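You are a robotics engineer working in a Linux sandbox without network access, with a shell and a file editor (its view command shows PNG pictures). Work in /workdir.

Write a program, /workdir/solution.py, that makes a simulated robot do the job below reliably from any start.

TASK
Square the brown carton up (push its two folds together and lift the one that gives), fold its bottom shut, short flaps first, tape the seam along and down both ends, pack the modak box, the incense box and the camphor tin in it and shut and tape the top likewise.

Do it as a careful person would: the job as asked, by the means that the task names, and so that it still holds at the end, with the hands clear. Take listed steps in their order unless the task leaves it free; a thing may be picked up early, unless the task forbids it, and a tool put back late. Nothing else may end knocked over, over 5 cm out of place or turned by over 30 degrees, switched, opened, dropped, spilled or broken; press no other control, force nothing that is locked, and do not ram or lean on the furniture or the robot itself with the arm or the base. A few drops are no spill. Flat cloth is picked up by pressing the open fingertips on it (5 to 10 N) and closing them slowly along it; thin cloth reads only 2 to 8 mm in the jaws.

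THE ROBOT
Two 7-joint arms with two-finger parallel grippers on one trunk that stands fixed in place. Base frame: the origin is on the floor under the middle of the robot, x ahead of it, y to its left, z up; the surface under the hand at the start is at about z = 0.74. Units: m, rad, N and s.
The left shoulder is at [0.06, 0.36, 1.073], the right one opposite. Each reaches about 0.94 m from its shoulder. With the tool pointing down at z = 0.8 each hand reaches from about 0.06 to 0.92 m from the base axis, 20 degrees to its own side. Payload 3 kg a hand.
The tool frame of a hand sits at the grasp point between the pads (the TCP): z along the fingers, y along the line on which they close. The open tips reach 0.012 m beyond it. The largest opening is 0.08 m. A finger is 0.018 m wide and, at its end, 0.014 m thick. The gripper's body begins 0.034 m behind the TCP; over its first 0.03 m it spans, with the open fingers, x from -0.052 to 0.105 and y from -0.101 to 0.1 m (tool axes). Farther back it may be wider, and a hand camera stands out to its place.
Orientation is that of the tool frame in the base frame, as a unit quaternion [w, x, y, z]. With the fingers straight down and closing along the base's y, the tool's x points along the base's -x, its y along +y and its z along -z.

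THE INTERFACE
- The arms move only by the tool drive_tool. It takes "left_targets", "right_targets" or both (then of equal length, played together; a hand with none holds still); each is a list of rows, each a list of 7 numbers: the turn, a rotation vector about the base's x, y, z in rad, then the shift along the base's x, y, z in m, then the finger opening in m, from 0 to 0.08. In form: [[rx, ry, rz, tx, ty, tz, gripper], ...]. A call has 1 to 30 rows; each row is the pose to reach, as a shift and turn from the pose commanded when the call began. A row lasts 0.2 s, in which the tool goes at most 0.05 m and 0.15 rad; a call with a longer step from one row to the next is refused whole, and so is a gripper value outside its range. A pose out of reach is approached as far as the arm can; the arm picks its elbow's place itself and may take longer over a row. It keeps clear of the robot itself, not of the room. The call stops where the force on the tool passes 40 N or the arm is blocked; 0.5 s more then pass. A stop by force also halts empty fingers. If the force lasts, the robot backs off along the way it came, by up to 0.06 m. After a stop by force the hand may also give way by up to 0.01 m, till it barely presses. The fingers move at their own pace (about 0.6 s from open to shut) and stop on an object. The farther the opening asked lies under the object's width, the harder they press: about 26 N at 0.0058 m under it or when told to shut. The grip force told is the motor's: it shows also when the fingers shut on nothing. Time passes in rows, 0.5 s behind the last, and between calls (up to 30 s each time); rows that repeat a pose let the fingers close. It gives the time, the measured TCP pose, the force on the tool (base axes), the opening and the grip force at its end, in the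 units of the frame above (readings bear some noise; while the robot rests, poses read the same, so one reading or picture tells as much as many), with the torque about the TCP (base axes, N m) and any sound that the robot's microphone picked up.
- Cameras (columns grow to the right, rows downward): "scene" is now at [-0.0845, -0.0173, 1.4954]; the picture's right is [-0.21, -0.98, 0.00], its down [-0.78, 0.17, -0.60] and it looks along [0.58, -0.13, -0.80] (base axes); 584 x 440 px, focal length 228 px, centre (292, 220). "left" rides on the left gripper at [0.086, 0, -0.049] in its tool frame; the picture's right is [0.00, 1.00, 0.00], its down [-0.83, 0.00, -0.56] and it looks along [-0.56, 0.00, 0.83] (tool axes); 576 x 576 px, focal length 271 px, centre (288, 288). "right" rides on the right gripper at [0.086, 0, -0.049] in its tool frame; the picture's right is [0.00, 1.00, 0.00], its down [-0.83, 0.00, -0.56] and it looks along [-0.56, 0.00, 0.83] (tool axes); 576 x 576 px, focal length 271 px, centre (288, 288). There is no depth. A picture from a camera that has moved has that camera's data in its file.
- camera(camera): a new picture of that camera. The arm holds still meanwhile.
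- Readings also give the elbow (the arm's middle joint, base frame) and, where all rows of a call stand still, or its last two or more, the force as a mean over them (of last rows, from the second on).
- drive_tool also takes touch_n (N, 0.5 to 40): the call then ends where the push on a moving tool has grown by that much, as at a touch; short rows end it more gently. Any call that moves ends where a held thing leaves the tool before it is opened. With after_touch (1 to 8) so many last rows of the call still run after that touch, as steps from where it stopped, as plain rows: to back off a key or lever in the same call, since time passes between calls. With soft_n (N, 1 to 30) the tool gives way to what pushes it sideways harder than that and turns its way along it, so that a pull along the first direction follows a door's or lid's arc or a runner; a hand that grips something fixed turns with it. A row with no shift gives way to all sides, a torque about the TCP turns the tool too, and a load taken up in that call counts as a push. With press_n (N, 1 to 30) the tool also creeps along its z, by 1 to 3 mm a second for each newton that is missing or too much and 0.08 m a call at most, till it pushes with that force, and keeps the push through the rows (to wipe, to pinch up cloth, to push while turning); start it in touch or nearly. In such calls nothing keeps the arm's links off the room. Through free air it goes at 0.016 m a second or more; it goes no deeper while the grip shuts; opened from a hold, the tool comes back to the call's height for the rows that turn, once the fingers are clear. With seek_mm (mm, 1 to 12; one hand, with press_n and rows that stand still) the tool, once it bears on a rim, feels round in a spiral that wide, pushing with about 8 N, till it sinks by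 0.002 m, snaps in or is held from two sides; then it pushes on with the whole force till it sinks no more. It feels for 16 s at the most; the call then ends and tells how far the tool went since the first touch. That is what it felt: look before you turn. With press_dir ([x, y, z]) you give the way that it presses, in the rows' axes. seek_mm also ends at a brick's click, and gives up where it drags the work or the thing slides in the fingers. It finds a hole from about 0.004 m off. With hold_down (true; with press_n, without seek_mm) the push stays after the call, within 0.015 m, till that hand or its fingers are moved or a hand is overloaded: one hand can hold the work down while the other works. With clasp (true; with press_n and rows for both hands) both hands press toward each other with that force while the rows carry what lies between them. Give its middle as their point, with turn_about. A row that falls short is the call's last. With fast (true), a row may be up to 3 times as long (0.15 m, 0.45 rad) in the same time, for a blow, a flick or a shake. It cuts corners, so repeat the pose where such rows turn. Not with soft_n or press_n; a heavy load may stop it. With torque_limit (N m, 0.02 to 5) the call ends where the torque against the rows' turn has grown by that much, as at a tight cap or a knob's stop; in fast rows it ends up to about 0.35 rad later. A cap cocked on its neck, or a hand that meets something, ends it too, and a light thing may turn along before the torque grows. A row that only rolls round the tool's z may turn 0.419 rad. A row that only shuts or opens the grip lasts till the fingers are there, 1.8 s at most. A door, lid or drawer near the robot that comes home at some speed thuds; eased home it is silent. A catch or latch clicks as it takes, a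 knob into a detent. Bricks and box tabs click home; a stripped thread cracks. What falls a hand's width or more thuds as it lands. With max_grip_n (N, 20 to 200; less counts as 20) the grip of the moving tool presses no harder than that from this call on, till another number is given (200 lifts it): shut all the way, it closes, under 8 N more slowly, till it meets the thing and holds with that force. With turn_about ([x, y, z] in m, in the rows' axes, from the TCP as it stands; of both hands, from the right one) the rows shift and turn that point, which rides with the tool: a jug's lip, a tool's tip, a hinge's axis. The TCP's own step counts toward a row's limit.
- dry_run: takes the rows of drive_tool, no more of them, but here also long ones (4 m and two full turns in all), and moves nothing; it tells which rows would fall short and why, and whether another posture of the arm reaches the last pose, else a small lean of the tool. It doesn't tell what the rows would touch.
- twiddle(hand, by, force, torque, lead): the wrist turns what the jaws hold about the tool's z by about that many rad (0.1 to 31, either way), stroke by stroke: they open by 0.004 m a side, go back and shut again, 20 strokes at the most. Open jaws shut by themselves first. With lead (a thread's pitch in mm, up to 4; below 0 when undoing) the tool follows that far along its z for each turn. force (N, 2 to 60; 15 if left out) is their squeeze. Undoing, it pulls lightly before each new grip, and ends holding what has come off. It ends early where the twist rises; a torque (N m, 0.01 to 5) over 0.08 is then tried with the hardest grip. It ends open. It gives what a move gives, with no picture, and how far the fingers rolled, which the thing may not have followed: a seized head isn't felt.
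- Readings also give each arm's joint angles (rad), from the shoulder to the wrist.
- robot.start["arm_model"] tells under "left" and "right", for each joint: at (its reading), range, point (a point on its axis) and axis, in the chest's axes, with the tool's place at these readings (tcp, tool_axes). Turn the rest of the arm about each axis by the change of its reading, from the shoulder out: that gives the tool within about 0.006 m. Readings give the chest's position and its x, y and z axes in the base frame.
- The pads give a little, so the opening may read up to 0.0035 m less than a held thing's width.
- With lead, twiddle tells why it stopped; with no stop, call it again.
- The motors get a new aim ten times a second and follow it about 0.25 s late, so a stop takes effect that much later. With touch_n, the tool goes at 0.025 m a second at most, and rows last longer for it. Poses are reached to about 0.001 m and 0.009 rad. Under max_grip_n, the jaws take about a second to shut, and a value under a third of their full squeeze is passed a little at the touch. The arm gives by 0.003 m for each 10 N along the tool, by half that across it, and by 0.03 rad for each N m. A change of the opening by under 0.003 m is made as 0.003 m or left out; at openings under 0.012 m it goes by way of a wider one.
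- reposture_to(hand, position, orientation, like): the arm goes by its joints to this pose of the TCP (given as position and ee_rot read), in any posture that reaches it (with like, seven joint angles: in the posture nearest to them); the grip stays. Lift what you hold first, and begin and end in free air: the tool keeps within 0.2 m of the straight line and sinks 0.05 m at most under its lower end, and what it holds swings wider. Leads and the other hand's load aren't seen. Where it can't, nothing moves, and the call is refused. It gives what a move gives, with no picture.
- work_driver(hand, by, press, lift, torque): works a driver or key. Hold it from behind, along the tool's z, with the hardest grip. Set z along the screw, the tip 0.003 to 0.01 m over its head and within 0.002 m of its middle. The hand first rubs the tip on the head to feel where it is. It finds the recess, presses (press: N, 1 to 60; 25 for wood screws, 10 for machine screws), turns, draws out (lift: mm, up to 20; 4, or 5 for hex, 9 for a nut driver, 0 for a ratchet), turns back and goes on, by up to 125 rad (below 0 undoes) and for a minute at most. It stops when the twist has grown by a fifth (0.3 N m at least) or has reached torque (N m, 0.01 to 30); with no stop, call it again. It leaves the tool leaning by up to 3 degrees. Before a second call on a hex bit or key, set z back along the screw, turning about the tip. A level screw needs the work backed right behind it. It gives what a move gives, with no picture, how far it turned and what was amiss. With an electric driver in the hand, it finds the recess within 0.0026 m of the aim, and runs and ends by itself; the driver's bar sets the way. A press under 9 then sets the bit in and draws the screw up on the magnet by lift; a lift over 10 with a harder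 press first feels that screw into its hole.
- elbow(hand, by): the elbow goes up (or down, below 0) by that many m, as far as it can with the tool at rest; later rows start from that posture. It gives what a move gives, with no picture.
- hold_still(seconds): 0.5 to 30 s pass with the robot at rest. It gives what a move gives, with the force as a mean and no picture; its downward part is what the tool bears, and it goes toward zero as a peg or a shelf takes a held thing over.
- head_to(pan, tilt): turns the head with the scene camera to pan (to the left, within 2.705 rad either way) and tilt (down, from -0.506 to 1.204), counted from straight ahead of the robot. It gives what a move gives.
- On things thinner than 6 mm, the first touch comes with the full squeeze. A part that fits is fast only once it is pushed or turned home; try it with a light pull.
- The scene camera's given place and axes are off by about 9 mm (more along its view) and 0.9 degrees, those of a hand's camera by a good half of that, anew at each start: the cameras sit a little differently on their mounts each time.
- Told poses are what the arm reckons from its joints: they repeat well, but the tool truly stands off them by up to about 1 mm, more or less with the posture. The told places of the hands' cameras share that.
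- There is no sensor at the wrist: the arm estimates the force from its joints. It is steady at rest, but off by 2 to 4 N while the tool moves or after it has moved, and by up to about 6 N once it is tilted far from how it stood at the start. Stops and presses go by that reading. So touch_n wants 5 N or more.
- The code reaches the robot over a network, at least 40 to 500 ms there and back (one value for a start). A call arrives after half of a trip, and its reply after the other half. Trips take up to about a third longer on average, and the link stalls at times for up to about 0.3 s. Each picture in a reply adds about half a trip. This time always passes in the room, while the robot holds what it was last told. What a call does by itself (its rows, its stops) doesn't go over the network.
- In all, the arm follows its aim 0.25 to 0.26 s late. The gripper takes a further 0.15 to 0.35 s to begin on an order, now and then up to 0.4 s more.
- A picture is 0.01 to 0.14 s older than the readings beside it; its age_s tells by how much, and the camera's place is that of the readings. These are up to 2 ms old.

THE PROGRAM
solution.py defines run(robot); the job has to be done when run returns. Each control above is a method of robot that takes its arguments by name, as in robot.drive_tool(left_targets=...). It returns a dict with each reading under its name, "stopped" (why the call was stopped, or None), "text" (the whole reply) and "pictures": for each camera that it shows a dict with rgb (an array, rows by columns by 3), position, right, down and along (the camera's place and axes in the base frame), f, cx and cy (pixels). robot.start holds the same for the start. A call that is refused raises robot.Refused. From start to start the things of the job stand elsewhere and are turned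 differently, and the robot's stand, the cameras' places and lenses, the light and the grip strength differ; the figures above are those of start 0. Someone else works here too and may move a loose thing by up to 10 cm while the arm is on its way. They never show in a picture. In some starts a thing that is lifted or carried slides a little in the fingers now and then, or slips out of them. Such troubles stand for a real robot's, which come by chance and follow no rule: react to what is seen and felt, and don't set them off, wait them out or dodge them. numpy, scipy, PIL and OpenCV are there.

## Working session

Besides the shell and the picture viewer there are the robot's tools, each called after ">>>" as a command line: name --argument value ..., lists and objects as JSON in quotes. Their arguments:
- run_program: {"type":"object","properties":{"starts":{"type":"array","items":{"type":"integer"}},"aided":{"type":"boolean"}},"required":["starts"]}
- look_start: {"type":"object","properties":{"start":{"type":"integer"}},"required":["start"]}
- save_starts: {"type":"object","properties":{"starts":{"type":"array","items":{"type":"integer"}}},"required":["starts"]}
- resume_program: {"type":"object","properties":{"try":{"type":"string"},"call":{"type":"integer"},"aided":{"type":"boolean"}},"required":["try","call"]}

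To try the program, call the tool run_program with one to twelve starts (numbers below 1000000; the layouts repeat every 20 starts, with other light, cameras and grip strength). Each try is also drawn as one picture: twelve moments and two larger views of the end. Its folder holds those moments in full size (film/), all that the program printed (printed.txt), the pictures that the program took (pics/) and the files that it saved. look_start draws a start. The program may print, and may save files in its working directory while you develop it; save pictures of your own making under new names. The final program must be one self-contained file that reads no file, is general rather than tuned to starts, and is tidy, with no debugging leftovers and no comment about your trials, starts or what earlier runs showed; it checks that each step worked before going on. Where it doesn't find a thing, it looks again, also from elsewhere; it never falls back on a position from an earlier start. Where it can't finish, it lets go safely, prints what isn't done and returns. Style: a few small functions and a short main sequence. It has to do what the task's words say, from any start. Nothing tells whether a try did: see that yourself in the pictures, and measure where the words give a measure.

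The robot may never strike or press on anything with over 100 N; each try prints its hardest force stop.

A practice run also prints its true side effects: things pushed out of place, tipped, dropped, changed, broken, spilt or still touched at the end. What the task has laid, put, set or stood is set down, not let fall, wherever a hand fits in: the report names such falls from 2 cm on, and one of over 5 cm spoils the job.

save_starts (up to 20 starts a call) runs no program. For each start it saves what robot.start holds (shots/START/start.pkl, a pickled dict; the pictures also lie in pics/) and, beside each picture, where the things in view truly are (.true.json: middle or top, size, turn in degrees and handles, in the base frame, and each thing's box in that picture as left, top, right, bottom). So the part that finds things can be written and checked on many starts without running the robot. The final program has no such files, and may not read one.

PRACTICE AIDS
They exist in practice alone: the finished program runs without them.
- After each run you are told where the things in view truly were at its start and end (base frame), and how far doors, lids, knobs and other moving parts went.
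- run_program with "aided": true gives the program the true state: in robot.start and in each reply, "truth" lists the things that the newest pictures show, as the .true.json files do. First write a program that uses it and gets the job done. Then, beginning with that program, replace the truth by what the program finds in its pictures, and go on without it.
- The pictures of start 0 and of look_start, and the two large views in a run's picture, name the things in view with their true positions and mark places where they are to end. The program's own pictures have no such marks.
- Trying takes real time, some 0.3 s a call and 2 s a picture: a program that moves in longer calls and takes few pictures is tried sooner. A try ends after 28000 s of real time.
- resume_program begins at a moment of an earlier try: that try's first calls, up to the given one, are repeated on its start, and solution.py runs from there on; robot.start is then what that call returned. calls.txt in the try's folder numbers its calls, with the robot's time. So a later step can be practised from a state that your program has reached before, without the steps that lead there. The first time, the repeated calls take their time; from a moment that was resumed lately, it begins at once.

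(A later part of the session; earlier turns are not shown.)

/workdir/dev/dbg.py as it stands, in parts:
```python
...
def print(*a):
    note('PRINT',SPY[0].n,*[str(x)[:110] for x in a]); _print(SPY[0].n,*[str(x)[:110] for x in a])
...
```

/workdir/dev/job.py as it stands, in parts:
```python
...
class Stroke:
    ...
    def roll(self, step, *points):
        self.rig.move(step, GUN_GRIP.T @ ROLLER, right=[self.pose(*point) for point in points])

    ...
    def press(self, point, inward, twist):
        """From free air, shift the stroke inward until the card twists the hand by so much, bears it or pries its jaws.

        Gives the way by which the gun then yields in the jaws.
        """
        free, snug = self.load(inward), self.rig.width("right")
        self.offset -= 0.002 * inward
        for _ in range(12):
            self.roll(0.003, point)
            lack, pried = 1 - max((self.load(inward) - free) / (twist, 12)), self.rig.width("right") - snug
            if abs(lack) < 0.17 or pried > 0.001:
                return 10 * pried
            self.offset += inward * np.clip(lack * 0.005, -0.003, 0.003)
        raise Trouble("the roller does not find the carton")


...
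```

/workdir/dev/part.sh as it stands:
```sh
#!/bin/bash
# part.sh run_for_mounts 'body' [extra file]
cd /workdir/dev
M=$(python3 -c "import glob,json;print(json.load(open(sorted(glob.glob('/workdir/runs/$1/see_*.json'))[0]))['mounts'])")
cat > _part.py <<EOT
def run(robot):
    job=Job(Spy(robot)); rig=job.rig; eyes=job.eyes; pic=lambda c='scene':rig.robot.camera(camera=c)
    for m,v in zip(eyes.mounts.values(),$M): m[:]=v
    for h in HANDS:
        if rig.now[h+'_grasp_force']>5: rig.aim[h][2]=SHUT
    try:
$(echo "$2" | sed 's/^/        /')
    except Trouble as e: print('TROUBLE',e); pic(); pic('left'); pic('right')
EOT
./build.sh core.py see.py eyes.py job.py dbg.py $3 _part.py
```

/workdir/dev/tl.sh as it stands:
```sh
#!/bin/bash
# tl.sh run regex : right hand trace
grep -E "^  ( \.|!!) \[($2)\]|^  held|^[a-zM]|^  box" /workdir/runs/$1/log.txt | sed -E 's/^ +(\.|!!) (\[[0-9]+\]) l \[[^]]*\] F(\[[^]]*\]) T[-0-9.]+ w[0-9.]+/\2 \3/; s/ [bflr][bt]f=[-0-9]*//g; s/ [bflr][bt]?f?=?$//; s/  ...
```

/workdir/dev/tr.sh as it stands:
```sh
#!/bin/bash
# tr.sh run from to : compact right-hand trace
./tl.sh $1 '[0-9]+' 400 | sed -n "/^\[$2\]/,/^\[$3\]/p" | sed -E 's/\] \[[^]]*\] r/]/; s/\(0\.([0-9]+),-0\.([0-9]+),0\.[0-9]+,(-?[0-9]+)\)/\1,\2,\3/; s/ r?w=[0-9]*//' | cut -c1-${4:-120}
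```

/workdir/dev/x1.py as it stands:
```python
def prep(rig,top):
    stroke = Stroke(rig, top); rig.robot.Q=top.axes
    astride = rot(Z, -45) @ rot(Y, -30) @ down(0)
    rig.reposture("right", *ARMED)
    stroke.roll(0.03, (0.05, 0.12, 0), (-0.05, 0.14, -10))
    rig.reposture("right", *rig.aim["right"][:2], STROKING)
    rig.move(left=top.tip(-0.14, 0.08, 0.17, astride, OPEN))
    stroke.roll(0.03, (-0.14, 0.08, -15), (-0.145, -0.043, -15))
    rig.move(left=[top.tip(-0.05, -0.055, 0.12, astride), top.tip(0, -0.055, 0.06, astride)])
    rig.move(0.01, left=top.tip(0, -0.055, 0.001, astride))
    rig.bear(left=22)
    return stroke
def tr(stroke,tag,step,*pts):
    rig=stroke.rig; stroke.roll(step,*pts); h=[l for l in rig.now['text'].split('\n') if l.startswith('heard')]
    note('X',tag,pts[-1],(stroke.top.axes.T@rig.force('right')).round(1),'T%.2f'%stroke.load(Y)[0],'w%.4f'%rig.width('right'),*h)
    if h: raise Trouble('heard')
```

```bash
cd /workdir/dev; ./tr.sh 075_start52 28 39 110; echo; ./tr.sh 075_start52 266 277 110; echo;  ./tr.sh 075_start52 363 379 110; grep held ../runs/075_start52/log.txt | grep gun
```

```text
[28] [0.599 0.017 1.043] F[ 1. -1. -6.] T-0.09 w0.0220 464,170,-36 
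[29] [ 0.548 -0.053 1.061] F[ 1. 2. -6.] T0.05 w0.0220 464,170,-36 
[30] [ 0.539 -0.067 1.061] F[ 2. 5. -6.] T0.26 w0.0220 464,170,-36 
[31] [ 0.537 -0.069 1.061] F[ 2. 4. -6.] T0.51 w0.0220 464,170,-36 
[32] [ 0.536 -0.071 1.062] F[ 1. 5. -6.] T0.49 w0.0223 464,170,-36 
[33] [ 0.534 -0.073 1.061] F[ 2. 4. -6.] T0.63 w0.0226 464,170,-36 
[34] [ 0.532 -0.075 1.061] F[ 2. 4. -6.] T0.65 w0.0229 464,170,-36 
 held 35 red tape gun [-48. 21. 22. 36. -3. -15.] w0.0229
[35] [ 0.531 -0.077 1.061] F[ 2. 5. -6.] T0.72 w0.0229 464,170,-36 rip
[36] [ 0.53 -0.079 1.062] F[ 2. 5. -6.] T0.45 w0.0232 464,170,-36 
[37] [ 0.528 -0.083 1.107] F[ 1. 3. -5.] T0.49 w0.0238 464,170,-36 rip
 held 38 red tape gun [-50. 17. 22. 35. -1. -16.] w0.0220
[38] [ 0.565 -0.03 1.107] F[ 2. -1. -5.] T0.12 w0.0220 464,170,-36 
[39] [ 0.565 -0.031 1.101] F[2. 1. 2.] T-0.51 w0.0220 464,170,-36 rip

[266] [0.595 0.022 0.975] F[ 1. 1. -6.] T-0.00 w0.0220 469,170,-33 
[267] [ 0.547 -0.05 0.993] F[ 1. -0. -6.] T0.04 w0.0220 470,170,-33 
[268] [ 0.539 -0.064 0.993] F[ 2. 5. -5.] T0.46 w0.0220 470,170,-33 
[269] [ 0.537 -0.066 0.993] F[ 2. 4. -6.] T0.65 w0.0223 470,170,-33 
[270] [ 0.536 -0.068 0.994] F[ 2. 5. -6.] T0.73 w0.0223 470,170,-33 
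[271] [ 0.535 -0.07 0.994] F[ 1. 5. -5.] T0.60 w0.0226 470,170,-33 
 held 272 red tape gun [-48. 20. 22. 36. -2. -16.] w0.0229
[272] [ 0.533 -0.071 0.993] F[ 2. 5. -5.] T0.53 w0.0229 470,170,-33 
[273] [ 0.531 -0.074 0.993] F[ 2. 6. -6.] T0.83 w0.0232 470,170,-33 
[274] [ 0.53 -0.078 1.038] F[ 1. 3. -4.] T0.39 w0.0235 470,170,-33 
 held 275 red tape gun [-50. 17. 22. 35. 0. -16.] w0.0220
[275] [ 0.565 -0.024 1.038] F[ 2. 0. -4.] T0.15 w0.0220 470,170,-33 
[276] [ 0.564 -0.025 1.032] F[1. 1. 1.] T-0.35 w0.0220 470,170,-33 rip
[277] [ 0.557 -0.036 1.031] F[1. 3. 2.] T-0.52 w0.0220 470,170,-33 

[363] [0.59 0.025 0.975] F[ 3. -1. -5.] T-0.08 w0.0220 471,171,-32 
[364] [ 0.545 -0.049 0.992] F[ 3. 2. -6.] T-0.18 w0.0220 471,171,-32 
[365] [ 0.536 -0.062 0.993] F[ 3. 5. -6.] T0.50 w0.0220 471,171,-32 
[366] [ 0.535 -0.063 0.993] F[ 2. 5. -6.] T0.50 w0.0220 471,171,-32 
[367] [ 0.534 -0.065 0.993] F[ 1. 5. -6.] T0.69 w0.0223 471,171,-32 
[368] [ 0.534 -0.066 0.993] F[ 2. 5. -6.] T0.69 w0.0223 471,171,-32 
[369] [ 0.533 -0.066 0.993] F[ 1. 6. -6.] T0.73 w0.0223 471,171,-32 
[370] [ 0.533 -0.067 0.993] F[ 1. 5. -7.] T0.68 w0.0223 471,171,-32 
[371] [ 0.532 -0.069 0.993] F[ 1. 5. -6.] T0.62 w0.0226 471,171,-32 
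[372] [ 0.531 -0.069 0.993] F[ 1. 5. -6.] T0.68 w0.0226 471,172,-32 
 held 373 red tape gun [-48. 19. 22. 37. -2. -16.] w0.0226
[373] [ 0.531 -0.07 0.993] F[ 2. 5. -6.] T0.67 w0.0226 471,172,-32 
[374] [ 0.531 -0.071 0.993] F[ 2. 5. -6.] T0.54 w0.0229 471,172,-32 
[375] [ 0.529 -0.073 0.993] F[ 2. 5. -6.] T0.61 w0.0232 471,172,-32 
[376] [ 0.527 -0.076 1.038] F[ 2. 4. -6.] T0.47 w0.0235 471,172,-32 
[377] [ 0.561 -0.023 1.038] F[ 2. 0. -4.] T0.02 w0.0220 471,172,-32 
[378] [ 0.561 -0.023 1.032] F[2. 1. 2.] T-0.37 w0.0220 471,172,-32 rip
 held 379 red tape gun [-50. 17. 23. 35. 1. -16.] w0.0220
[379] [ 0.56 -0.023 1.031] F[2. 1. 4.] T-0.39 w0.0220 471,172,-32 
  held 18 red tape gun [-48.  17.  21.  38.  -1. -16.] w0.0220
  held 35 red tape gun [-48.  21.  22.  36.  -3. -15.] w0.0229
  held 38 red tape gun [-50.  17.  22.  35.  -1. -16.] w0.0220
  held 54 red tape gun [-52.  14.  21.  36.   2. -14.] w0.0232
  held 59 red tape gun [-50.  17.  21.  36.  -0. -15.] w0.0220
  held 63 red tape gun [-49.  17.  26.  34.  -0. -18.] w0.0220
  held 64 red tape gun [-51.  17.  23.  35.   0. -14.] w0.0220
  held 256 red tape gun [-49.  17.  21.  38.   0. -16.] w0.0220
  held 272 red tape gun [-48.  20.  22.  36.  -2. -16.] w0.0229
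  held 275 red tape gun [-50.  17.  22.  35.   0. -16.] w0.0220
  held 296 red tape gun [-49.  17.  26.  34.   0. -18.] w0.0220
  held 353 red tape gun [-48.  17.  21.  37.   1. -15.] w0.0220
  held 373 red tape gun [-48.  19.  22.  37.  -2. -16.] w0.0226
  held 379 red tape gun [-50.  17.  23.  35.   1. -16.] w0.0220
```

```bash
cd /workdir; python3 - <<'E'
import cv2,glob
f=sorted(glob.glob('runs/075_start52/pics/*.png'))
print(f[-8:])
E
ls shots | head -3; ls shots/*/ | head
```

```text
['runs/075_start52/pics/543_right.png', 'runs/075_start52/pics/547_scene.png', 'runs/075_start52/pics/549_right.png', 'runs/075_start52/pics/551_right.png', 'runs/075_start52/pics/614_scene.png', 'runs/075_start52/pics/615_left.png', 'runs/075_start52/pics/616_right.png', 'runs/075_start52/pics/620_scene.png']
0
1
10
shots/0/:
pics
start.pkl

shots/1/:
pics
start.pkl

shots/10/:
pics
```

```bash
cd /workdir/dev; ./part.sh 070_start52 'box=Place(.466,-.169,-35.8); gun=Place(.512,-.486,19.4)
take_gun(rig,gun); st=prep(rig,box.raised(UPTURNED_TOP))
for tilt in (14,20):
    tr(st,"free",.01,(-.125,-.045,tilt)); pic()
    for s in (-.108,-.105,-.102,-.099,-.096,-.093): tr(st,"slow",.002,(s,-.045,tilt))
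    tr(st,"back",.005,(-.125,-.045,tilt))' x1.py
```

```text
(no output)
```

>>> resume_program --try "070_start52" --call 153 --aided true

```text
start 52: the program ran to its end; ended at 329 s after 31 calls; force stops 0; side effects: prasad carton back bottom is still touched; prasad carton front bottom is still touched; tape gun is still touched; picture: runs/076_start52/film.png
truly, at the start (base frame, m): brown carton middle [0.562, -0.044, 0.742], turned -96.0 degrees; modak box middle [0.482, 0.169, 0.76], turned -89.0 degrees; brown carton inside top [0.52, -0.039, 0.813], turned -96.0 degrees; incense box middle [0.558, 0.148, 0.755], turned -79.0 degrees; camphor tin middle [0.688, 0.173, 0.757], turned -123.0 degrees; brown carton back wall middle [0.548, -0.183, 0.751], turned to 178.0 degrees (shut 90.0, open 0.0); brown carton back bottom flap middle [0.465, -0.174, 0.751], turned to 0.0 degrees (shut 90.0, open 0.0); brown carton front bottom flap middle [0.479, -0.035, 0.742], turned to 0.0 degrees (shut 90.0, open 0.0); brown carton back top flap middle [0.631, -0.191, 0.751], turned to 0.0 degrees (shut 90.0, open 0.0); brown carton left wall middle [0.565, -0.014, 0.748], turned to 2.0 degrees (shut 90.0, open 0.0); brown carton left bottom flap middle [0.486, -0.006, 0.748], turned to 0.0 degrees (shut 90.0, open 0.0); brown carton front top flap middle [0.646, -0.052, 0.742], turned to 0.0 degrees (shut 90.0, open 0.0); brown carton left top flap middle [0.645, -0.022, 0.748], turned to 0.0 degrees (shut 90.0, open 0.0); carton leaflet middle [0.858, -0.105, 0.873], turned -100.0 degrees; red tape gun middle [0.556, -0.453, 0.769], turned 19.0 degrees
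truly, at the end (base frame, m): brown carton middle [0.408, -0.127, 0.859], turned -126.0 degrees; modak box middle [0.482, 0.169, 0.76], turned -89.0 degrees; incense box middle [0.558, 0.148, 0.755], turned -79.0 degrees; camphor tin middle [0.688, 0.173, 0.757], turned -123.0 degrees; brown carton right bottom flap middle [0.426, -0.226, 0.903], turned to 90.0 degrees (shut 90.0, open 0.0); brown carton back bottom flap middle [0.491, -0.195, 0.907], turned to 90.3 degrees (shut 90.0, open 0.0); brown carton front bottom flap middle [0.437, -0.148, 0.907], turned to 90.3 degrees (shut 90.0, open 0.0); red tape gun middle [0.539, -0.066, 1.01], turned 56.0 degrees; brown carton right wall middle [0.404, -0.254, 0.859], turned to 87.4 degrees (shut 90.0, open 0.0); brown carton back wall middle [0.52, -0.216, 0.859], turned to 92.6 degrees (shut 90.0, open 0.0); brown carton left bottom flap middle [0.502, -0.117, 0.903], turned to 90.0 degrees (shut 90.0, open 0.0); brown carton right top flap middle [0.404, -0.253, 0.779], turned to 0.6 degrees (shut 90.0, open 0.0); brown carton left wall middle [0.524, -0.089, 0.859], turned to 87.4 degrees (shut 90.0, open 0.0); brown carton front top flap middle [0.409, -0.127, 0.775], turned to 1.4 degrees (shut 90.0, open 0.0); brown carton left top flap middle [0.525, -0.089, 0.779], turned to -0.9 degrees (shut 90.0, open 0.0); carton leaflet middle [0.858, -0.105, 0.873], turned -100.0 degrees
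truly, parts that move: brown carton back wall turns from 90 (shut) to 0 (open) degrees: 178 at the start, 92.4 to 178 on the way, 92.6 at the end; brown carton back bottom flap turns from 90 (shut) to 0 (open) degrees: 0 at the start, 0 to 90.3 on the way, 90.3 at the end; brown carton front bottom flap turns from 90 (shut) to 0 (open) degrees: 0 at the start, 0 to 90.3 on the way, 90.3 at the end; brown carton back top flap turns from 90 (shut) to 0 (open) degrees: 0 at the start, -1.6 to 0 on the way, -0.6 at the end; brown carton left wall turns from 90 (shut) to 0 (open) degrees: 2 at the start, 2 to 87.6 on the way, 87.4 at the end; brown carton left bottom flap turns from 90 (shut) to 0 (open) degrees: 0 at the start, 0 to 90 on the way, 90 at the end; brown carton front top flap turns from 90 (shut) to 0 (open) degrees: 0 at the start, 0 to 2.4 on the way, 1.4 at the end; brown carton left top flap turns from 90 (shut) to 0 (open) degrees: 0 at the start, -1 to 0 on the way, -0.9 at the end
```

```bash
cd /workdir/dev; R=$(ls ../runs | tail -1); grep -hE "^X|PRINT" ../runs/$R/log.txt; ls ../runs/$R/pics ../runs/$R/film
```

```text
X free (-0.125, -0.045, 14) [ 1.1 -0.  -5.7] T-0.17 w0.0220
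X slow (-0.108, -0.045, 14) [ 0.6  4.9 -5. ] T0.65 w0.0220
X slow (-0.105, -0.045, 14) [ 1.   5.6 -5. ] T0.61 w0.0220
X slow (-0.102, -0.045, 14) [ 1.5  6.1 -4.6] T0.46 w0.0226
X slow (-0.099, -0.045, 14) [ 1.   6.6 -5.5] T0.65 w0.0229
X slow (-0.096, -0.045, 14) [-0.1  7.  -5.9] T0.84 w0.0232
X slow (-0.093, -0.045, 14) [ 1.   6.9 -5.2] T0.58 w0.0235
X back (-0.125, -0.045, 14) [ 1.7 -0.4 -5.8] T0.02 w0.0220
X free (-0.125, -0.045, 20) [ 0.2  0.9 -5.6] T-0.11 w0.0220
X slow (-0.108, -0.045, 20) [ 1.1  7.4 -5.3] T0.53 w0.0220
X slow (-0.105, -0.045, 20) [ 2.2 10.8 -3.3] T0.73 w0.0220
X slow (-0.102, -0.045, 20) [ 2.1 14.9  0. ] T0.72 w0.0220
X slow (-0.099, -0.045, 20) [ 1.8 18.5  0.4] T0.81 w0.0223
X slow (-0.096, -0.045, 20) [ 2.3 22.3  4.5] T0.79 w0.0223
X slow (-0.093, -0.045, 20) [ 2.  25.5  6.6] T0.76 w0.0223
X back (-0.125, -0.045, 20) [ 1.1 -0.3 -5.5] T-0.20 w0.0220
../runs/076_start52/film:
00_271s.png
01_271s.png
02_288s.png
03_288s.png
04_306s.png
05_306s.png
06_306s.png
07_306s.png
08_318s.png
09_318s.png
10_329s.png
11_329s.png

../runs/076_start52/pics:
186_right.json
186_right.png
203_scene.json
203_scene.png
212_scene.json
212_scene.png
```

```bash
cd /workdir/dev; python3 - <<'E'
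s=open('job.py').read()
s=s.replace('''        for _ in range(12):
            self.roll(0.003, point)''','''        for _ in range(20):
            self.roll(0.003, point)''')
open('job.py','w').write(s)
E
./build.sh core.py see.py eyes.py job.py dbg.py tail.py; cat tail.py
```

```text
_run=run
def run(robot):
    spy=Spy(robot); _run(spy); note('END',spy.n)
    for c in('scene','left','right'): spy.camera(camera=c)
```

>>> run_program --starts '[50,55,58,59,60,61,62,63,64,65]' --aided true

```text
start 50: the program ran to its end; ended at 931 s after 475 calls; force stops 0; side effects: none; picture: runs/077_start50/film.png
truly, at the start (base frame, m): modak box middle [0.319, 0.129, 0.76], turned -103.0 degrees; brown carton inside top [0.378, -0.129, 0.813], turned -69.0 degrees; incense box middle [0.431, 0.085, 0.755], turned -93.0 degrees; camphor tin middle [0.551, 0.123, 0.757], turned -62.0 degrees; brown carton back wall middle [0.468, -0.244, 0.751], turned to 178.0 degrees (shut 90.0, open 0.0); brown carton back top flap middle [0.546, -0.214, 0.751], turned to 0.0 degrees (shut 90.0, open 0.0); brown carton back bottom flap middle [0.39, -0.275, 0.751], turned to 0.0 degrees (shut 90.0, open 0.0); carton leaflet middle [0.753, -0.172, 0.873], turned -101.0 degrees; brown carton front top flap middle [0.495, -0.084, 0.742], turned to 0.0 degrees (shut 90.0, open 0.0); brown carton left wall middle [0.406, -0.086, 0.748], turned to 2.0 degrees (shut 90.0, open 0.0); brown carton left top flap middle [0.481, -0.057, 0.748], turned to 0.0 degrees (shut 90.0, open 0.0); brown carton front bottom flap middle [0.339, -0.144, 0.742], turned to 0.0 degrees (shut 90.0, open 0.0); brown carton left bottom flap middle [0.332, -0.115, 0.748], turned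 to 0.0 degrees (shut 90.0, open 0.0); red tape gun middle [0.423, -0.498, 0.769], turned 2.0 degrees
truly, at the end (base frame, m): brown carton middle [0.474, -0.208, 0.79], turned -124.0 degrees; red tape gun middle [0.424, -0.498, 0.769], turned 1.0 degrees; brown carton right top flap middle [0.375, -0.224, 0.834], turned to 89.9 degrees (shut 90.0, open 0.0); brown carton right wall middle [0.356, -0.254, 0.79], turned to 87.6 degrees (shut 90.0, open 0.0); brown carton left top flap middle [0.451, -0.116, 0.834], turned to 89.9 degrees (shut 90.0, open 0.0); brown carton left wall middle [0.47, -0.086, 0.79], turned to 87.6 degrees (shut 90.0, open 0.0); brown carton front top flap middle [0.444, -0.188, 0.838], turned to 90.2 degrees (shut 90.0, open 0.0); brown carton back top flap middle [0.381, -0.152, 0.838], turned to 90.2 degrees (shut 90.0, open 0.0); brown carton back wall middle [0.352, -0.132, 0.79], turned to 92.4 degrees (shut 90.0, open 0.0)
truly, parts that move: brown carton back wall turns from 90 (shut) to 0 (open) degrees: 178 at the start, 45 to 178 on the way, 92.4 at the end; brown carton back top flap turns from 90 (shut) to 0 (open) degrees: 0 at the start, -94.5 to 90.3 on the way, 90.2 at the end; brown carton back bottom flap turns from 90 (shut) to 0 (open) degrees: 0 at the start, -9.6 to 90.3 on the way, 90 at the end; brown carton front top flap turns from 90 (shut) to 0 (open) degrees: 0 at the start, -98.4 to 90.3 on the way, 90.2 at the end; brown carton left wall turns from 90 (shut) to 0 (open) degrees: 2 at the start, 2 to 135 on the way, 87.6 at the end; brown carton left top flap turns from 90 (shut) to 0 (open) degrees: 0 at the start, -1.4 to 105.4 on the way, 89.9 at the end; brown carton front bottom flap turns from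 90 (shut) to 0 (open) degrees: 0 at the start, -2.5 to 90.3 on the way, 90 at the end; brown carton left bottom flap turns from 90 (shut) to 0 (open) degrees: 0 at the start, -6.4 to 106.2 on the way, 89.7 at the end
326 Mishap: the camphor tin is not in the hand
472 The carton is packed and taped.

start 55: the program ran to its end; ended at 857 s after 446 calls; force stops 0; side effects: none; picture: runs/077_start55/film.png
truly, at the start (base frame, m): brown carton middle [0.46, -0.13, 0.742], turned -90.0 degrees; modak box middle [0.37, 0.11, 0.76], turned -90.0 degrees; brown carton inside top [0.417, -0.13, 0.813], turned -90.0 degrees; incense box middle [0.47, 0.11, 0.755], turned -90.0 degrees; camphor tin middle [0.57, 0.11, 0.757], turned -90.0 degrees; brown carton back top flap middle [0.543, -0.27, 0.751], turned to 0.0 degrees (shut 90.0, open 0.0); carton leaflet middle [0.76, -0.18, 0.873], turned -90.0 degrees; brown carton back wall middle [0.46, -0.27, 0.751], turned to 178.0 degrees (shut 90.0, open 0.0); brown carton front top flap middle [0.543, -0.13, 0.742], turned to 0.0 degrees (shut 90.0, open 0.0); brown carton left top flap middle [0.539, -0.1, 0.748], turned to 0.0 degrees (shut 90.0, open 0.0); brown carton back bottom flap middle [0.376, -0.27, 0.751], turned to 0.0 degrees (shut 90.0, open 0.0); red tape gun middle [0.47, -0.5, 0.769], turned 10.0 degrees; brown carton left wall middle [0.46, -0.1, 0.748], turned to 2.0 degrees (shut 90.0, open 0.0); brown carton front bottom flap middle [0.376, -0.13, 0.742], turned to 0.0 degrees (shut 90.0, open 0.0); brown carton left bottom flap middle [0.38, -0.1, 0.748], turned to 0.0 degrees (shut 90.0, open 0.0)
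truly, at the end (base frame, m): brown carton middle [0.442, -0.207, 0.79], turned -123.0 degrees; red tape gun middle [0.471, -0.5, 0.769], turned 10.0 degrees; brown carton right top flap middle [0.343, -0.226, 0.834], turned to 89.9 degrees (shut 90.0, open 0.0); brown carton left top flap middle [0.417, -0.116, 0.834], turned to 89.9 degrees (shut 90.0, open 0.0); brown carton right wall middle [0.325, -0.256, 0.79], turned to 87.4 degrees (shut 90.0, open 0.0); brown carton left wall middle [0.436, -0.085, 0.79], turned to 87.4 degrees (shut 90.0, open 0.0); brown carton front top flap middle [0.412, -0.188, 0.838], turned to 90.2 degrees (shut 90.0, open 0.0); brown carton back top flap middle [0.348, -0.154, 0.838], turned to 90.2 degrees (shut 90.0, open 0.0)
truly, parts that move: brown carton back top flap turns from 90 (shut) to 0 (open) degrees: 0 at the start, -95.5 to 90.3 on the way, 90.2 at the end; brown carton back wall turns from 90 (shut) to 0 (open) degrees: 178 at the start, 45 to 178 on the way, 92.6 at the end; brown carton front top flap turns from 90 (shut) to 0 (open) degrees: 0 at the start, -98.5 to 90.3 on the way, 90.2 at the end; brown carton left top flap turns from 90 (shut) to 0 (open) degrees: 0 at the start, -1.4 to 107 on the way, 89.9 at the end; brown carton back bottom flap turns from 90 (shut) to 0 (open) degrees: 0 at the start, -9.3 to 90.3 on the way, 90 at the end; brown carton left wall turns from 90 (shut) to 0 (open) degrees: 2 at the start, 2 to 135 on the way, 87.4 at the end; brown carton front bottom flap turns from 90 (shut) to 0 (open) degrees: 0 at the start, -0.9 to 90.3 on the way, 90 at the end; brown carton left bottom flap turns from 90 (shut) to 0 (open) degrees: 0 at the start, -7.8 to 106.6 on the way, 89.7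 at the end
443 The carton is packed and taped.

start 58: the program ran to its end; ended at 761 s after 445 calls; force stops 0; side effects: none; picture: runs/077_start58/film.png
truly, at the start (base frame, m): brown carton middle [0.41, -0.18, 0.742], turned -90.0 degrees; modak box middle [0.32, 0.06, 0.76], turned -90.0 degrees; brown carton inside top [0.367, -0.18, 0.813], turned -90.0 degrees; incense box middle [0.42, 0.06, 0.755], turned -90.0 degrees; camphor tin middle [0.52, 0.06, 0.757], turned -90.0 degrees; brown carton back wall middle [0.41, -0.32, 0.751], turned to 178.0 degrees (shut 90.0, open 0.0); brown carton back top flap middle [0.493, -0.32, 0.751], turned to 0.0 degrees (shut 90.0, open 0.0); brown carton back bottom flap middle [0.326, -0.32, 0.751], turned to 0.0 degrees (shut 90.0, open 0.0); red tape gun middle [0.42, -0.55, 0.769], turned 10.0 degrees; brown carton front top flap middle [0.493, -0.18, 0.742], turned to 0.0 degrees (shut 90.0, open 0.0); brown carton left wall middle [0.41, -0.15, 0.748], turned to 2.0 degrees (shut 90.0, open 0.0); brown carton front bottom flap middle [0.326, -0.18, 0.742], turned to 0.0 degrees (shut 90.0, open 0.0); brown carton left top flap middle [0.489, -0.15, 0.748], turned to 0.0 degrees (shut 90.0, open 0.0); brown carton left bottom flap middle [0.33, -0.15, 0.748], turned to 0.0 degrees (shut 90.0, open 0.0); carton leaflet middle [0.71, -0.23, 0.873], turned -90.0 degrees
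truly, at the end (base frame, m): brown carton middle [0.442, -0.234, 0.79], turned -123.0 degrees; red tape gun middle [0.42, -0.551, 0.769], turned 10.0 degrees; brown carton right top flap middle [0.343, -0.252, 0.834], turned to 89.9 degrees (shut 90.0, open 0.0); brown carton right wall middle [0.325, -0.282, 0.79], turned to 87.5 degrees (shut 90.0, open 0.0); brown carton front top flap middle [0.412, -0.214, 0.838], turned to 90.2 degrees (shut 90.0, open 0.0); brown carton left top flap middle [0.418, -0.142, 0.834], turned to 89.9 degrees (shut 90.0, open 0.0); brown carton back top flap middle [0.349, -0.18, 0.838], turned to 90.2 degrees (shut 90.0, open 0.0); brown carton left wall middle [0.436, -0.111, 0.79], turned to 87.5 degrees (shut 90.0, open 0.0)
truly, parts that move: brown carton back wall turns from 90 (shut) to 0 (open) degrees: 178 at the start, 45 to 178 on the way, 92.5 at the end; brown carton back top flap turns from 90 (shut) to 0 (open) degrees: 0 at the start, -94.7 to 90.3 on the way, 90.2 at the end; brown carton back bottom flap turns from 90 (shut) to 0 (open) degrees: 0 at the start, -11.7 to 90.3 on the way, 90 at the end; brown carton front top flap turns from 90 (shut) to 0 (open) degrees: 0 at the start, -99 to 90.3 on the way, 90.2 at the end; brown carton left wall turns from 90 (shut) to 0 (open) degrees: 2 at the start, 2 to 135 on the way, 87.5 at the end; brown carton front bottom flap turns from 90 (shut) to 0 (open) degrees: 0 at the start, -1 to 90.3 on the way, 90 at the end; brown carton left top flap turns from 90 (shut) to 0 (open) degrees: 0 at the start, -1.8 to 106.1 on the way, 89.9 at the end; brown carton left bottom flap turns from 90 (shut) to 0 (open) degrees: 0 at the start, -7.2 to 106.1 on the way, 89.7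 at the end
442 The carton is packed and taped.

start 59: the program ran to its end; ended at 983 s after 497 calls; force stops 0; side effects: none; picture: runs/077_start59/film.png
truly, at the start (base frame, m): brown carton middle [0.488, -0.058, 0.742], turned -96.0 degrees; modak box middle [0.346, 0.135, 0.76], turned -65.0 degrees; brown carton inside top [0.446, -0.053, 0.813], turned -96.0 degrees; incense box middle [0.444, 0.121, 0.755], turned -102.0 degrees; camphor tin middle [0.555, 0.2, 0.757], turned -92.0 degrees; brown carton back top flap middle [0.556, -0.206, 0.751], turned to 0.0 degrees (shut 90.0, open 0.0); carton leaflet middle [0.781, -0.147, 0.873], turned -83.0 degrees; brown carton back wall middle [0.472, -0.197, 0.751], turned to 178.0 degrees (shut 90.0, open 0.0); red tape gun middle [0.455, -0.427, 0.769], turned 1.0 degrees; brown carton front top flap middle [0.571, -0.067, 0.742], turned to 0.0 degrees (shut 90.0, open 0.0); brown carton back bottom flap middle [0.389, -0.187, 0.751], turned to 0.0 degrees (shut 90.0, open 0.0); brown carton left top flap middle [0.571, -0.037, 0.748], turned to 0.0 degrees (shut 90.0, open 0.0); brown carton left wall middle [0.491, -0.028, 0.748], turned to 2.0 degrees (shut 90.0, open 0.0); brown carton front bottom flap middle [0.405, -0.048, 0.742], turned to 0.0 degrees (shut 90.0, open 0.0); brown carton left bottom flap middle [0.412, -0.019, 0.748], turned to 0.0 degrees (shut 90.0, open 0.0)
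truly, at the end (base frame, m): brown carton middle [0.478, -0.208, 0.79], turned -124.0 degrees; red tape gun middle [0.454, -0.428, 0.769], turned 1.0 degrees; brown carton right top flap middle [0.381, -0.224, 0.834], turned to 89.9 degrees (shut 90.0, open 0.0); brown carton right wall middle [0.361, -0.254, 0.79], turned to 89.0 degrees (shut 90.0, open 0.0); brown carton left top flap middle [0.455, -0.114, 0.834], turned to 89.9 degrees (shut 90.0, open 0.0); brown carton left wall middle [0.474, -0.084, 0.79], turned to 89.0 degrees (shut 90.0, open 0.0); brown carton front top flap middle [0.448, -0.188, 0.838], turned to 90.2 degrees (shut 90.0, open 0.0); brown carton back top flap middle [0.387, -0.15, 0.838], turned to 90.2 degrees (shut 90.0, open 0.0); brown carton back wall middle [0.357, -0.13, 0.79], turned to 91.0 degrees (shut 90.0, open 0.0)
truly, parts that move: brown carton back top flap turns from 90 (shut) to 0 (open) degrees: 0 at the start, -95.7 to 90.3 on the way, 90.2 at the end; brown carton back wall turns from 90 (shut) to 0 (open) degrees: 178 at the start, 45 to 178 on the way, 91 at the end; brown carton front top flap turns from 90 (shut) to 0 (open) degrees: 0 at the start, -98.6 to 90.3 on the way, 90.2 at the end; brown carton back bottom flap turns from 90 (shut) to 0 (open) degrees: 0 at the start, -9.3 to 90.3 on the way, 90 at the end; brown carton left top flap turns from 90 (shut) to 0 (open) degrees: 0 at the start, -1.5 to 104.5 on the way, 89.9 at the end; brown carton left wall turns from 90 (shut) to 0 (open) degrees: 2 at the start, 2 to 135 on the way, 89 at the end; brown carton front bottom flap turns from 90 (shut) to 0 (open) degrees: 0 at the start, -2 to 90.3 on the way, 90 at the end; brown carton left bottom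 flap turns from 90 (shut) to 0 (open) degrees: 0 at the start, -8.3 to 108.2 on the way, 89.7 at the end
166 Mishap: a pose is out of reach
494 The carton is packed and taped.

start 60: the program ran to its end; ended at 802 s after 471 calls; force stops 0; side effects: none; picture: runs/077_start60/film.png
truly, at the start (base frame, m): brown carton middle [0.503, -0.228, 0.742], turned -122.0 degrees; modak box middle [0.385, 0.013, 0.76], turned -107.0 degrees; brown carton inside top [0.468, -0.206, 0.813], turned -122.0 degrees; incense box middle [0.523, -0.026, 0.755], turned -90.0 degrees; camphor tin middle [0.592, -0.018, 0.757], turned -87.0 degrees; brown carton back top flap middle [0.499, -0.391, 0.751], turned to 0.0 degrees (shut 90.0, open 0.0); brown carton back wall middle [0.428, -0.346, 0.751], turned to 178.0 degrees (shut 90.0, open 0.0); red tape gun middle [0.509, -0.581, 0.769], turned 19.0 degrees; brown carton front top flap middle [0.574, -0.273, 0.742], turned to 0.0 degrees (shut 90.0, open 0.0); brown carton back bottom flap middle [0.357, -0.301, 0.751], turned to 0.0 degrees (shut 90.0, open 0.0); brown carton left top flap middle [0.587, -0.246, 0.748], turned to 0.0 degrees (shut 90.0, open 0.0); brown carton left wall middle [0.519, -0.203, 0.748], turned to 2.0 degrees (shut 90.0, open 0.0); brown carton front bottom flap middle [0.432, -0.183, 0.742], turned to 0.0 degrees (shut 90.0, open 0.0); brown carton left bottom flap middle [0.452, -0.16, 0.748], turned to 0.0 degrees (shut 90.0, open 0.0); carton leaflet middle [0.857, -0.265, 0.873], turned -94.0 degrees
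truly, at the end (base frame, m): brown carton middle [0.478, -0.239, 0.79], turned -124.0 degrees; red tape gun middle [0.509, -0.582, 0.769], turned 19.0 degrees; brown carton right top flap middle [0.38, -0.255, 0.834], turned to 89.9 degrees (shut 90.0, open 0.0); brown carton right wall middle [0.361, -0.285, 0.79], turned to 88.6 degrees (shut 90.0, open 0.0); brown carton front top flap middle [0.449, -0.219, 0.838], turned to 90.2 degrees (shut 90.0, open 0.0); brown carton back top flap middle [0.387, -0.182, 0.838], turned to 90.2 degrees (shut 90.0, open 0.0); brown carton left top flap middle [0.456, -0.146, 0.834], turned to 89.9 degrees (shut 90.0, open 0.0); brown carton left wall middle [0.475, -0.116, 0.79], turned to 88.6 degrees (shut 90.0, open 0.0)
truly, parts that move: brown carton back top flap turns from 90 (shut) to 0 (open) degrees: 0 at the start, -94.9 to 90.3 on the way, 90.2 at the end; brown carton back wall turns from 90 (shut) to 0 (open) degrees: 178 at the start, 45 to 178 on the way, 91.4 at the end; brown carton front top flap turns from 90 (shut) to 0 (open) degrees: 0 at the start, -99.1 to 90.3 on the way, 90.2 at the end; brown carton back bottom flap turns from 90 (shut) to 0 (open) degrees: 0 at the start, -11.9 to 90.3 on the way, 90 at the end; brown carton left top flap turns from 90 (shut) to 0 (open) degrees: 0 at the start, -1.4 to 104.4 on the way, 89.9 at the end; brown carton left wall turns from 90 (shut) to 0 (open) degrees: 2 at the start, 2 to 135 on the way, 88.6 at the end; brown carton front bottom flap turns from 90 (shut) to 0 (open) degrees: 0 at the start, -1.5 to 90.3 on the way, 90 at the end; brown carton left bottom flap turns from 90 (shut) to 0 (open) degrees: 0 at the start, -7.2 to 106 on the way,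 89.7 at the end
159 Mishap: stopped (right hand): the held thing left the tool; the commanded pose is now the measured one
468 The carton is packed and taped.

start 61: the program ran to its end; ended at 823 s after 444 calls; force stops 0; side effects: none; picture: runs/077_start61/film.png
truly, at the start (base frame, m): brown carton middle [0.468, -0.13, 0.742], turned -93.0 degrees; modak box middle [0.341, 0.147, 0.76], turned -87.0 degrees; brown carton inside top [0.426, -0.128, 0.813], turned -93.0 degrees; incense box middle [0.477, 0.135, 0.755], turned -76.0 degrees; camphor tin middle [0.56, 0.129, 0.757], turned -102.0 degrees; brown carton back wall middle [0.461, -0.269, 0.751], turned to 178.0 degrees (shut 90.0, open 0.0); brown carton back bottom flap middle [0.378, -0.266, 0.751], turned to 0.0 degrees (shut 90.0, open 0.0); brown carton back top flap middle [0.545, -0.273, 0.751], turned to 0.0 degrees (shut 90.0, open 0.0); brown carton front bottom flap middle [0.384, -0.126, 0.742], turned to 0.0 degrees (shut 90.0, open 0.0); brown carton left wall middle [0.469, -0.099, 0.748], turned to 2.0 degrees (shut 90.0, open 0.0); brown carton left bottom flap middle [0.389, -0.096, 0.748], turned to 0.0 degrees (shut 90.0, open 0.0); brown carton front top flap middle [0.551, -0.133, 0.742], turned to 0.0 degrees (shut 90.0, open 0.0); red tape gun middle [0.462, -0.479, 0.769], turned 7.0 degrees; brown carton left top flap middle [0.549, -0.103, 0.748], turned to 0.0 degrees (shut 90.0, open 0.0); carton leaflet middle [0.788, -0.173, 0.873], turned -100.0 degrees
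truly, at the end (base frame, m): brown carton middle [0.452, -0.208, 0.79], turned -124.0 degrees; red tape gun middle [0.463, -0.479, 0.769], turned 7.0 degrees; brown carton right top flap middle [0.352, -0.224, 0.834], turned to 89.9 degrees (shut 90.0, open 0.0); brown carton left top flap middle [0.429, -0.116, 0.834], turned to 89.9 degrees (shut 90.0, open 0.0); brown carton right wall middle [0.333, -0.254, 0.79], turned to 87.4 degrees (shut 90.0, open 0.0); brown carton left wall middle [0.448, -0.086, 0.79], turned to 87.4 degrees (shut 90.0, open 0.0); brown carton front top flap middle [0.422, -0.188, 0.838], turned to 90.2 degrees (shut 90.0, open 0.0); brown carton back top flap middle [0.359, -0.152, 0.838], turned to 90.2 degrees (shut 90.0, open 0.0); brown carton back wall middle [0.33, -0.132, 0.79], turned to 92.6 degrees (shut 90.0, open 0.0)
truly, parts that move: brown carton back wall turns from 90 (shut) to 0 (open) degrees: 178 at the start, 45 to 178 on the way, 92.6 at the end; brown carton back bottom flap turns from 90 (shut) to 0 (open) degrees: 0 at the start, -10 to 90.3 on the way, 90 at the end; brown carton back top flap turns from 90 (shut) to 0 (open) degrees: 0 at the start, -95.6 to 90.3 on the way, 90.2 at the end; brown carton front bottom flap turns from 90 (shut) to 0 (open) degrees: 0 at the start, -1.3 to 90.3 on the way, 90 at the end; brown carton left wall turns from 90 (shut) to 0 (open) degrees: 2 at the start, 2 to 135 on the way, 87.4 at the end; brown carton left bottom flap turns from 90 (shut) to 0 (open) degrees: 0 at the start, -8.1 to 105.2 on the way, 89.7 at the end; brown carton front top flap turns from 90 (shut) to 0 (open) degrees: 0 at the start, -98.9 to 90.3 on the way, 90.2 at the end; brown carton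 left top flap turns from 90 (shut) to 0 (open) degrees: 0 at the start, -1.6 to 106.5 on the way, 89.9 at the end
441 The carton is packed and taped.

start 62: the program ran to its end; ended at 951 s after 466 calls; force stops 0; side effects: none; picture: runs/077_start62/film.png
truly, at the start (base frame, m): brown carton middle [0.473, -0.225, 0.742], turned -64.0 degrees; modak box middle [0.383, 0.043, 0.76], turned -106.0 degrees; brown carton inside top [0.435, -0.244, 0.813], turned -64.0 degrees; incense box middle [0.478, -0.013, 0.755], turned -105.0 degrees; camphor tin middle [0.559, -0.02, 0.757], turned -100.0 degrees; brown carton back bottom flap middle [0.458, -0.388, 0.751], turned to 0.0 degrees (shut 90.0, open 0.0); brown carton back wall middle [0.533, -0.351, 0.751], turned to 178.0 degrees (shut 90.0, open 0.0); brown carton front bottom flap middle [0.397, -0.262, 0.742], turned to 0.0 degrees (shut 90.0, open 0.0); brown carton left bottom flap middle [0.387, -0.233, 0.748], turned to 0.0 degrees (shut 90.0, open 0.0); brown carton left wall middle [0.459, -0.198, 0.748], turned to 2.0 degrees (shut 90.0, open 0.0); brown carton back top flap middle [0.609, -0.315, 0.751], turned to 0.0 degrees (shut 90.0, open 0.0); brown carton front top flap middle [0.548, -0.189, 0.742], turned to 0.0 degrees (shut 90.0, open 0.0); brown carton left top flap middle [0.532, -0.164, 0.748], turned to 0.0 degrees (shut 90.0, open 0.0); red tape gun middle [0.457, -0.563, 0.769], turned 3.0 degrees; carton leaflet middle [0.808, -0.261, 0.873], turned -82.0 degrees
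truly, at the end (base frame, m): brown carton middle [0.481, -0.238, 0.79], turned -123.0 degrees; red tape gun middle [0.46, -0.563, 0.769], turned 3.0 degrees; brown carton right top flap middle [0.383, -0.256, 0.834], turned to 89.9 degrees (shut 90.0, open 0.0); brown carton right wall middle [0.364, -0.287, 0.79], turned to 88.4 degrees (shut 90.0, open 0.0); brown carton front top flap middle [0.451, -0.219, 0.838], turned to 90.2 degrees (shut 90.0, open 0.0); brown carton back top flap middle [0.388, -0.183, 0.838], turned to 90.2 degrees (shut 90.0, open 0.0); brown carton left top flap middle [0.456, -0.146, 0.834], turned to 89.9 degrees (shut 90.0, open 0.0); brown carton left wall middle [0.474, -0.115, 0.79], turned to 88.4 degrees (shut 90.0, open 0.0)
truly, parts that move: brown carton back bottom flap turns from 90 (shut) to 0 (open) degrees: 0 at the start, -9.8 to 90.3 on the way, 90 at the end; brown carton back wall turns from 90 (shut) to 0 (open) degrees: 178 at the start, 45 to 178 on the way, 91.6 at the end; brown carton front bottom flap turns from 90 (shut) to 0 (open) degrees: 0 at the start, -1 to 90.3 on the way, 90 at the end; brown carton left bottom flap turns from 90 (shut) to 0 (open) degrees: 0 at the start, -7.3 to 104.7 on the way, 89.7 at the end; brown carton left wall turns from 90 (shut) to 0 (open) degrees: 2 at the start, 2 to 135 on the way, 88.4 at the end; brown carton back top flap turns from 90 (shut) to 0 (open) degrees: 0 at the start, -94 to 90.3 on the way, 90.2 at the end; brown carton front top flap turns from 90 (shut) to 0 (open) degrees: 0 at the start, -98.8 to 90.3 on the way, 90.2 at the end; brown carton left top flap turns from 90 (shut) to 0 (open) degrees: 0 at the start, -1.1 to 104.8 on the way, 89.9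 at the end
463 The carton is packed and taped.

start 63: the program ran to its end; ended at 848 s after 443 calls; force stops 0; side effects: none; picture: runs/077_start63/film.png
truly, at the start (base frame, m): brown carton middle [0.462, -0.122, 0.742], turned -93.0 degrees; modak box middle [0.367, 0.141, 0.76], turned -98.0 degrees; brown carton inside top [0.419, -0.121, 0.813], turned -93.0 degrees; incense box middle [0.49, 0.101, 0.755], turned -65.0 degrees; camphor tin middle [0.582, 0.15, 0.757], turned -91.0 degrees; brown carton back top flap middle [0.539, -0.266, 0.751], turned to 0.0 degrees (shut 90.0, open 0.0); carton leaflet middle [0.807, -0.172, 0.873], turned -91.0 degrees; brown carton front top flap middle [0.545, -0.126, 0.742], turned to 0.0 degrees (shut 90.0, open 0.0); brown carton back wall middle [0.455, -0.262, 0.751], turned to 178.0 degrees (shut 90.0, open 0.0); brown carton left top flap middle [0.543, -0.096, 0.748], turned to 0.0 degrees (shut 90.0, open 0.0); brown carton left wall middle [0.463, -0.092, 0.748], turned to 2.0 degrees (shut 90.0, open 0.0); brown carton back bottom flap middle [0.372, -0.258, 0.751], turned to 0.0 degrees (shut 90.0, open 0.0); brown carton front bottom flap middle [0.378, -0.119, 0.742], turned to 0.0 degrees (shut 90.0, open 0.0); brown carton left bottom flap middle [0.383, -0.089, 0.748], turned to 0.0 degrees (shut 90.0, open 0.0); red tape gun middle [0.484, -0.503, 0.769], turned 0.0 degrees
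truly, at the end (base frame, m): brown carton middle [0.448, -0.206, 0.79], turned -122.0 degrees; red tape gun middle [0.485, -0.503, 0.769], turned -1.0 degrees; brown carton right top flap middle [0.35, -0.226, 0.834], turned to 89.9 degrees (shut 90.0, open 0.0); brown carton left top flap middle [0.423, -0.115, 0.834], turned to 89.9 degrees (shut 90.0, open 0.0); brown carton right wall middle [0.332, -0.256, 0.79], turned to 87.5 degrees (shut 90.0, open 0.0); brown carton left wall middle [0.44, -0.084, 0.79], turned to 87.5 degrees (shut 90.0, open 0.0); brown carton front top flap middle [0.418, -0.187, 0.838], turned to 90.2 degrees (shut 90.0, open 0.0); brown carton back top flap middle [0.354, -0.153, 0.838], turned to 90.2 degrees (shut 90.0, open 0.0)
truly, parts that move: brown carton back top flap turns from 90 (shut) to 0 (open) degrees: 0 at the start, -96.4 to 90.3 on the way, 90.2 at the end; brown carton front top flap turns from 90 (shut) to 0 (open) degrees: 0 at the start, -98.5 to 90.3 on the way, 90.2 at the end; brown carton back wall turns from 90 (shut) to 0 (open) degrees: 178 at the start, 45 to 178 on the way, 92.5 at the end; brown carton left top flap turns from 90 (shut) to 0 (open) degrees: 0 at the start, -1.5 to 108.8 on the way, 89.9 at the end; brown carton left wall turns from 90 (shut) to 0 (open) degrees: 2 at the start, 2 to 135 on the way, 87.5 at the end; brown carton back bottom flap turns from 90 (shut) to 0 (open) degrees: 0 at the start, -9.4 to 90.3 on the way, 90 at the end; brown carton front bottom flap turns from 90 (shut) to 0 (open) degrees: 0 at the start, -0.8 to 90.3 on the way, 90 at the end; brown carton left bottom flap turns from 90 (shut) to 0 (open) degrees: 0 at the start, -7.8 to 109.1 on the way,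 89.7 at the end
440 The carton is packed and taped.

start 64: the program ran to its end; ended at 906 s after 481 calls; force stops 0; side effects: none; picture: runs/077_start64/film.png
truly, at the start (base frame, m): brown carton middle [0.429, -0.184, 0.742], turned -94.0 degrees; modak box middle [0.322, 0.078, 0.76], turned -116.0 degrees; brown carton inside top [0.387, -0.181, 0.813], turned -94.0 degrees; incense box middle [0.44, 0.031, 0.755], turned -88.0 degrees; camphor tin middle [0.514, 0.021, 0.757], turned -73.0 degrees; brown carton back top flap middle [0.502, -0.331, 0.751], turned to 0.0 degrees (shut 90.0, open 0.0); brown carton back wall middle [0.418, -0.324, 0.751], turned to 178.0 degrees (shut 90.0, open 0.0); brown carton front top flap middle [0.513, -0.191, 0.742], turned to 0.0 degrees (shut 90.0, open 0.0); brown carton left top flap middle [0.511, -0.161, 0.748], turned to 0.0 degrees (shut 90.0, open 0.0); brown carton back bottom flap middle [0.334, -0.317, 0.751], turned to 0.0 degrees (shut 90.0, open 0.0); red tape gun middle [0.416, -0.535, 0.769], turned 14.0 degrees; carton leaflet middle [0.757, -0.243, 0.873], turned -97.0 degrees; brown carton left wall middle [0.431, -0.154, 0.748], turned to 2.0 degrees (shut 90.0, open 0.0); brown carton front bottom flap middle [0.345, -0.178, 0.742], turned to 0.0 degrees (shut 90.0, open 0.0); brown carton left bottom flap middle [0.352, -0.148, 0.748], turned to 0.0 degrees (shut 90.0, open 0.0)
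truly, at the end (base frame, m): brown carton middle [0.442, -0.238, 0.79], turned -123.0 degrees; red tape gun middle [0.418, -0.535, 0.769], turned 14.0 degrees; brown carton right top flap middle [0.343, -0.257, 0.834], turned to 89.9 degrees (shut 90.0, open 0.0); brown carton right wall middle [0.325, -0.287, 0.79], turned to 87.4 degrees (shut 90.0, open 0.0); brown carton front top flap middle [0.412, -0.219, 0.838], turned to 90.2 degrees (shut 90.0, open 0.0); brown carton back top flap middle [0.348, -0.185, 0.838], turned to 90.2 degrees (shut 90.0, open 0.0); brown carton left top flap middle [0.417, -0.147, 0.834], turned to 89.9 degrees (shut 90.0, open 0.0); brown carton left wall middle [0.435, -0.116, 0.79], turned to 87.4 degrees (shut 90.0, open 0.0)
truly, parts that move: brown carton back top flap turns from 90 (shut) to 0 (open) degrees: 0 at the start, -95 to 90.3 on the way, 90.2 at the end; brown carton back wall turns from 90 (shut) to 0 (open) degrees: 178 at the start, 45 to 178 on the way, 92.6 at the end; brown carton front top flap turns from 90 (shut) to 0 (open) degrees: 0 at the start, -97.6 to 90.3 on the way, 90.2 at the end; brown carton left top flap turns from 90 (shut) to 0 (open) degrees: 0 at the start, -1.2 to 105 on the way, 89.9 at the end; brown carton back bottom flap turns from 90 (shut) to 0 (open) degrees: 0 at the start, -10.1 to 90.3 on the way, 90 at the end; brown carton left wall turns from 90 (shut) to 0 (open) degrees: 2 at the start, 2 to 135 on the way, 87.4 at the end; brown carton front bottom flap turns from 90 (shut) to 0 (open) degrees: 0 at the start, -1.4 to 90.3 on the way, 90 at the end; brown carton left bottom flap turns from 90 (shut) to 0 (open) degrees: 0 at the start, -7.3 to 104.6 on the way, 89.7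 at the end
160 Mishap: stopped in row 7 (right hand): the held thing left the tool; the commanded pose is now the measured on
478 The carton is packed and taped.

start 65: the program ran to its end; ended at 865 s after 445 calls; force stops 0; side effects: none; picture: runs/077_start65/film.png
truly, at the start (base frame, m): brown carton middle [0.442, -0.055, 0.742], turned -97.0 degrees; modak box middle [0.366, 0.155, 0.76], turned -96.0 degrees; brown carton inside top [0.4, -0.049, 0.813], turned -97.0 degrees; incense box middle [0.487, 0.15, 0.755], turned -104.0 degrees; camphor tin middle [0.566, 0.173, 0.757], turned -74.0 degrees; carton leaflet middle [0.744, -0.112, 0.873], turned -102.0 degrees; brown carton back top flap middle [0.507, -0.204, 0.751], turned to 0.0 degrees (shut 90.0, open 0.0); brown carton back wall middle [0.424, -0.193, 0.751], turned to 178.0 degrees (shut 90.0, open 0.0); red tape gun middle [0.471, -0.454, 0.769], turned 2.0 degrees; brown carton front top flap middle [0.525, -0.065, 0.742], turned to 0.0 degrees (shut 90.0, open 0.0); brown carton left top flap middle [0.525, -0.035, 0.748], turned to 0.0 degrees (shut 90.0, open 0.0); brown carton back bottom flap middle [0.341, -0.182, 0.751], turned to 0.0 degrees (shut 90.0, open 0.0); brown carton left wall middle [0.446, -0.025, 0.748], turned to 2.0 degrees (shut 90.0, open 0.0); brown carton front bottom flap middle [0.359, -0.044, 0.742], turned to 0.0 degrees (shut 90.0, open 0.0); brown carton left bottom flap middle [0.366, -0.014, 0.748], turned to 0.0 degrees (shut 90.0, open 0.0)
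truly, at the end (base frame, m): brown carton middle [0.444, -0.206, 0.79], turned -124.0 degrees; red tape gun middle [0.472, -0.456, 0.769], turned 2.0 degrees; brown carton right top flap middle [0.345, -0.223, 0.834], turned to 89.9 degrees (shut 90.0, open 0.0); brown carton left top flap middle [0.421, -0.115, 0.834], turned to 89.9 degrees (shut 90.0, open 0.0); brown carton right wall middle [0.326, -0.254, 0.79], turned to 87.6 degrees (shut 90.0, open 0.0); brown carton left wall middle [0.439, -0.084, 0.79], turned to 87.6 degrees (shut 90.0, open 0.0); brown carton front top flap middle [0.414, -0.187, 0.838], turned to 90.2 degrees (shut 90.0, open 0.0); brown carton back top flap middle [0.351, -0.151, 0.838], turned to 90.2 degrees (shut 90.0, open 0.0)
truly, parts that move: brown carton back top flap turns from 90 (shut) to 0 (open) degrees: 0 at the start, -95.8 to 90.3 on the way, 90.2 at the end; brown carton back wall turns from 90 (shut) to 0 (open) degrees: 178 at the start, 45 to 178 on the way, 92.4 at the end; brown carton front top flap turns from 90 (shut) to 0 (open) degrees: 0 at the start, -99.2 to 90.3 on the way, 90.2 at the end; brown carton left top flap turns from 90 (shut) to 0 (open) degrees: 0 at the start, -1.4 to 105.4 on the way, 89.9 at the end; brown carton back bottom flap turns from 90 (shut) to 0 (open) degrees: 0 at the start, -10.8 to 90.3 on the way, 90 at the end; brown carton left wall turns from 90 (shut) to 0 (open) degrees: 2 at the start, 2 to 135 on the way, 87.6 at the end; brown carton front bottom flap turns from 90 (shut) to 0 (open) degrees: 0 at the start, -1 to 90.3 on the way, 90 at the end; brown carton left bottom flap turns from 90 (shut) to 0 (open) degrees: 0 at the start, -7.8 to 107.1 on the way,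 89.7 at the end
442 The carton is packed and taped.
```

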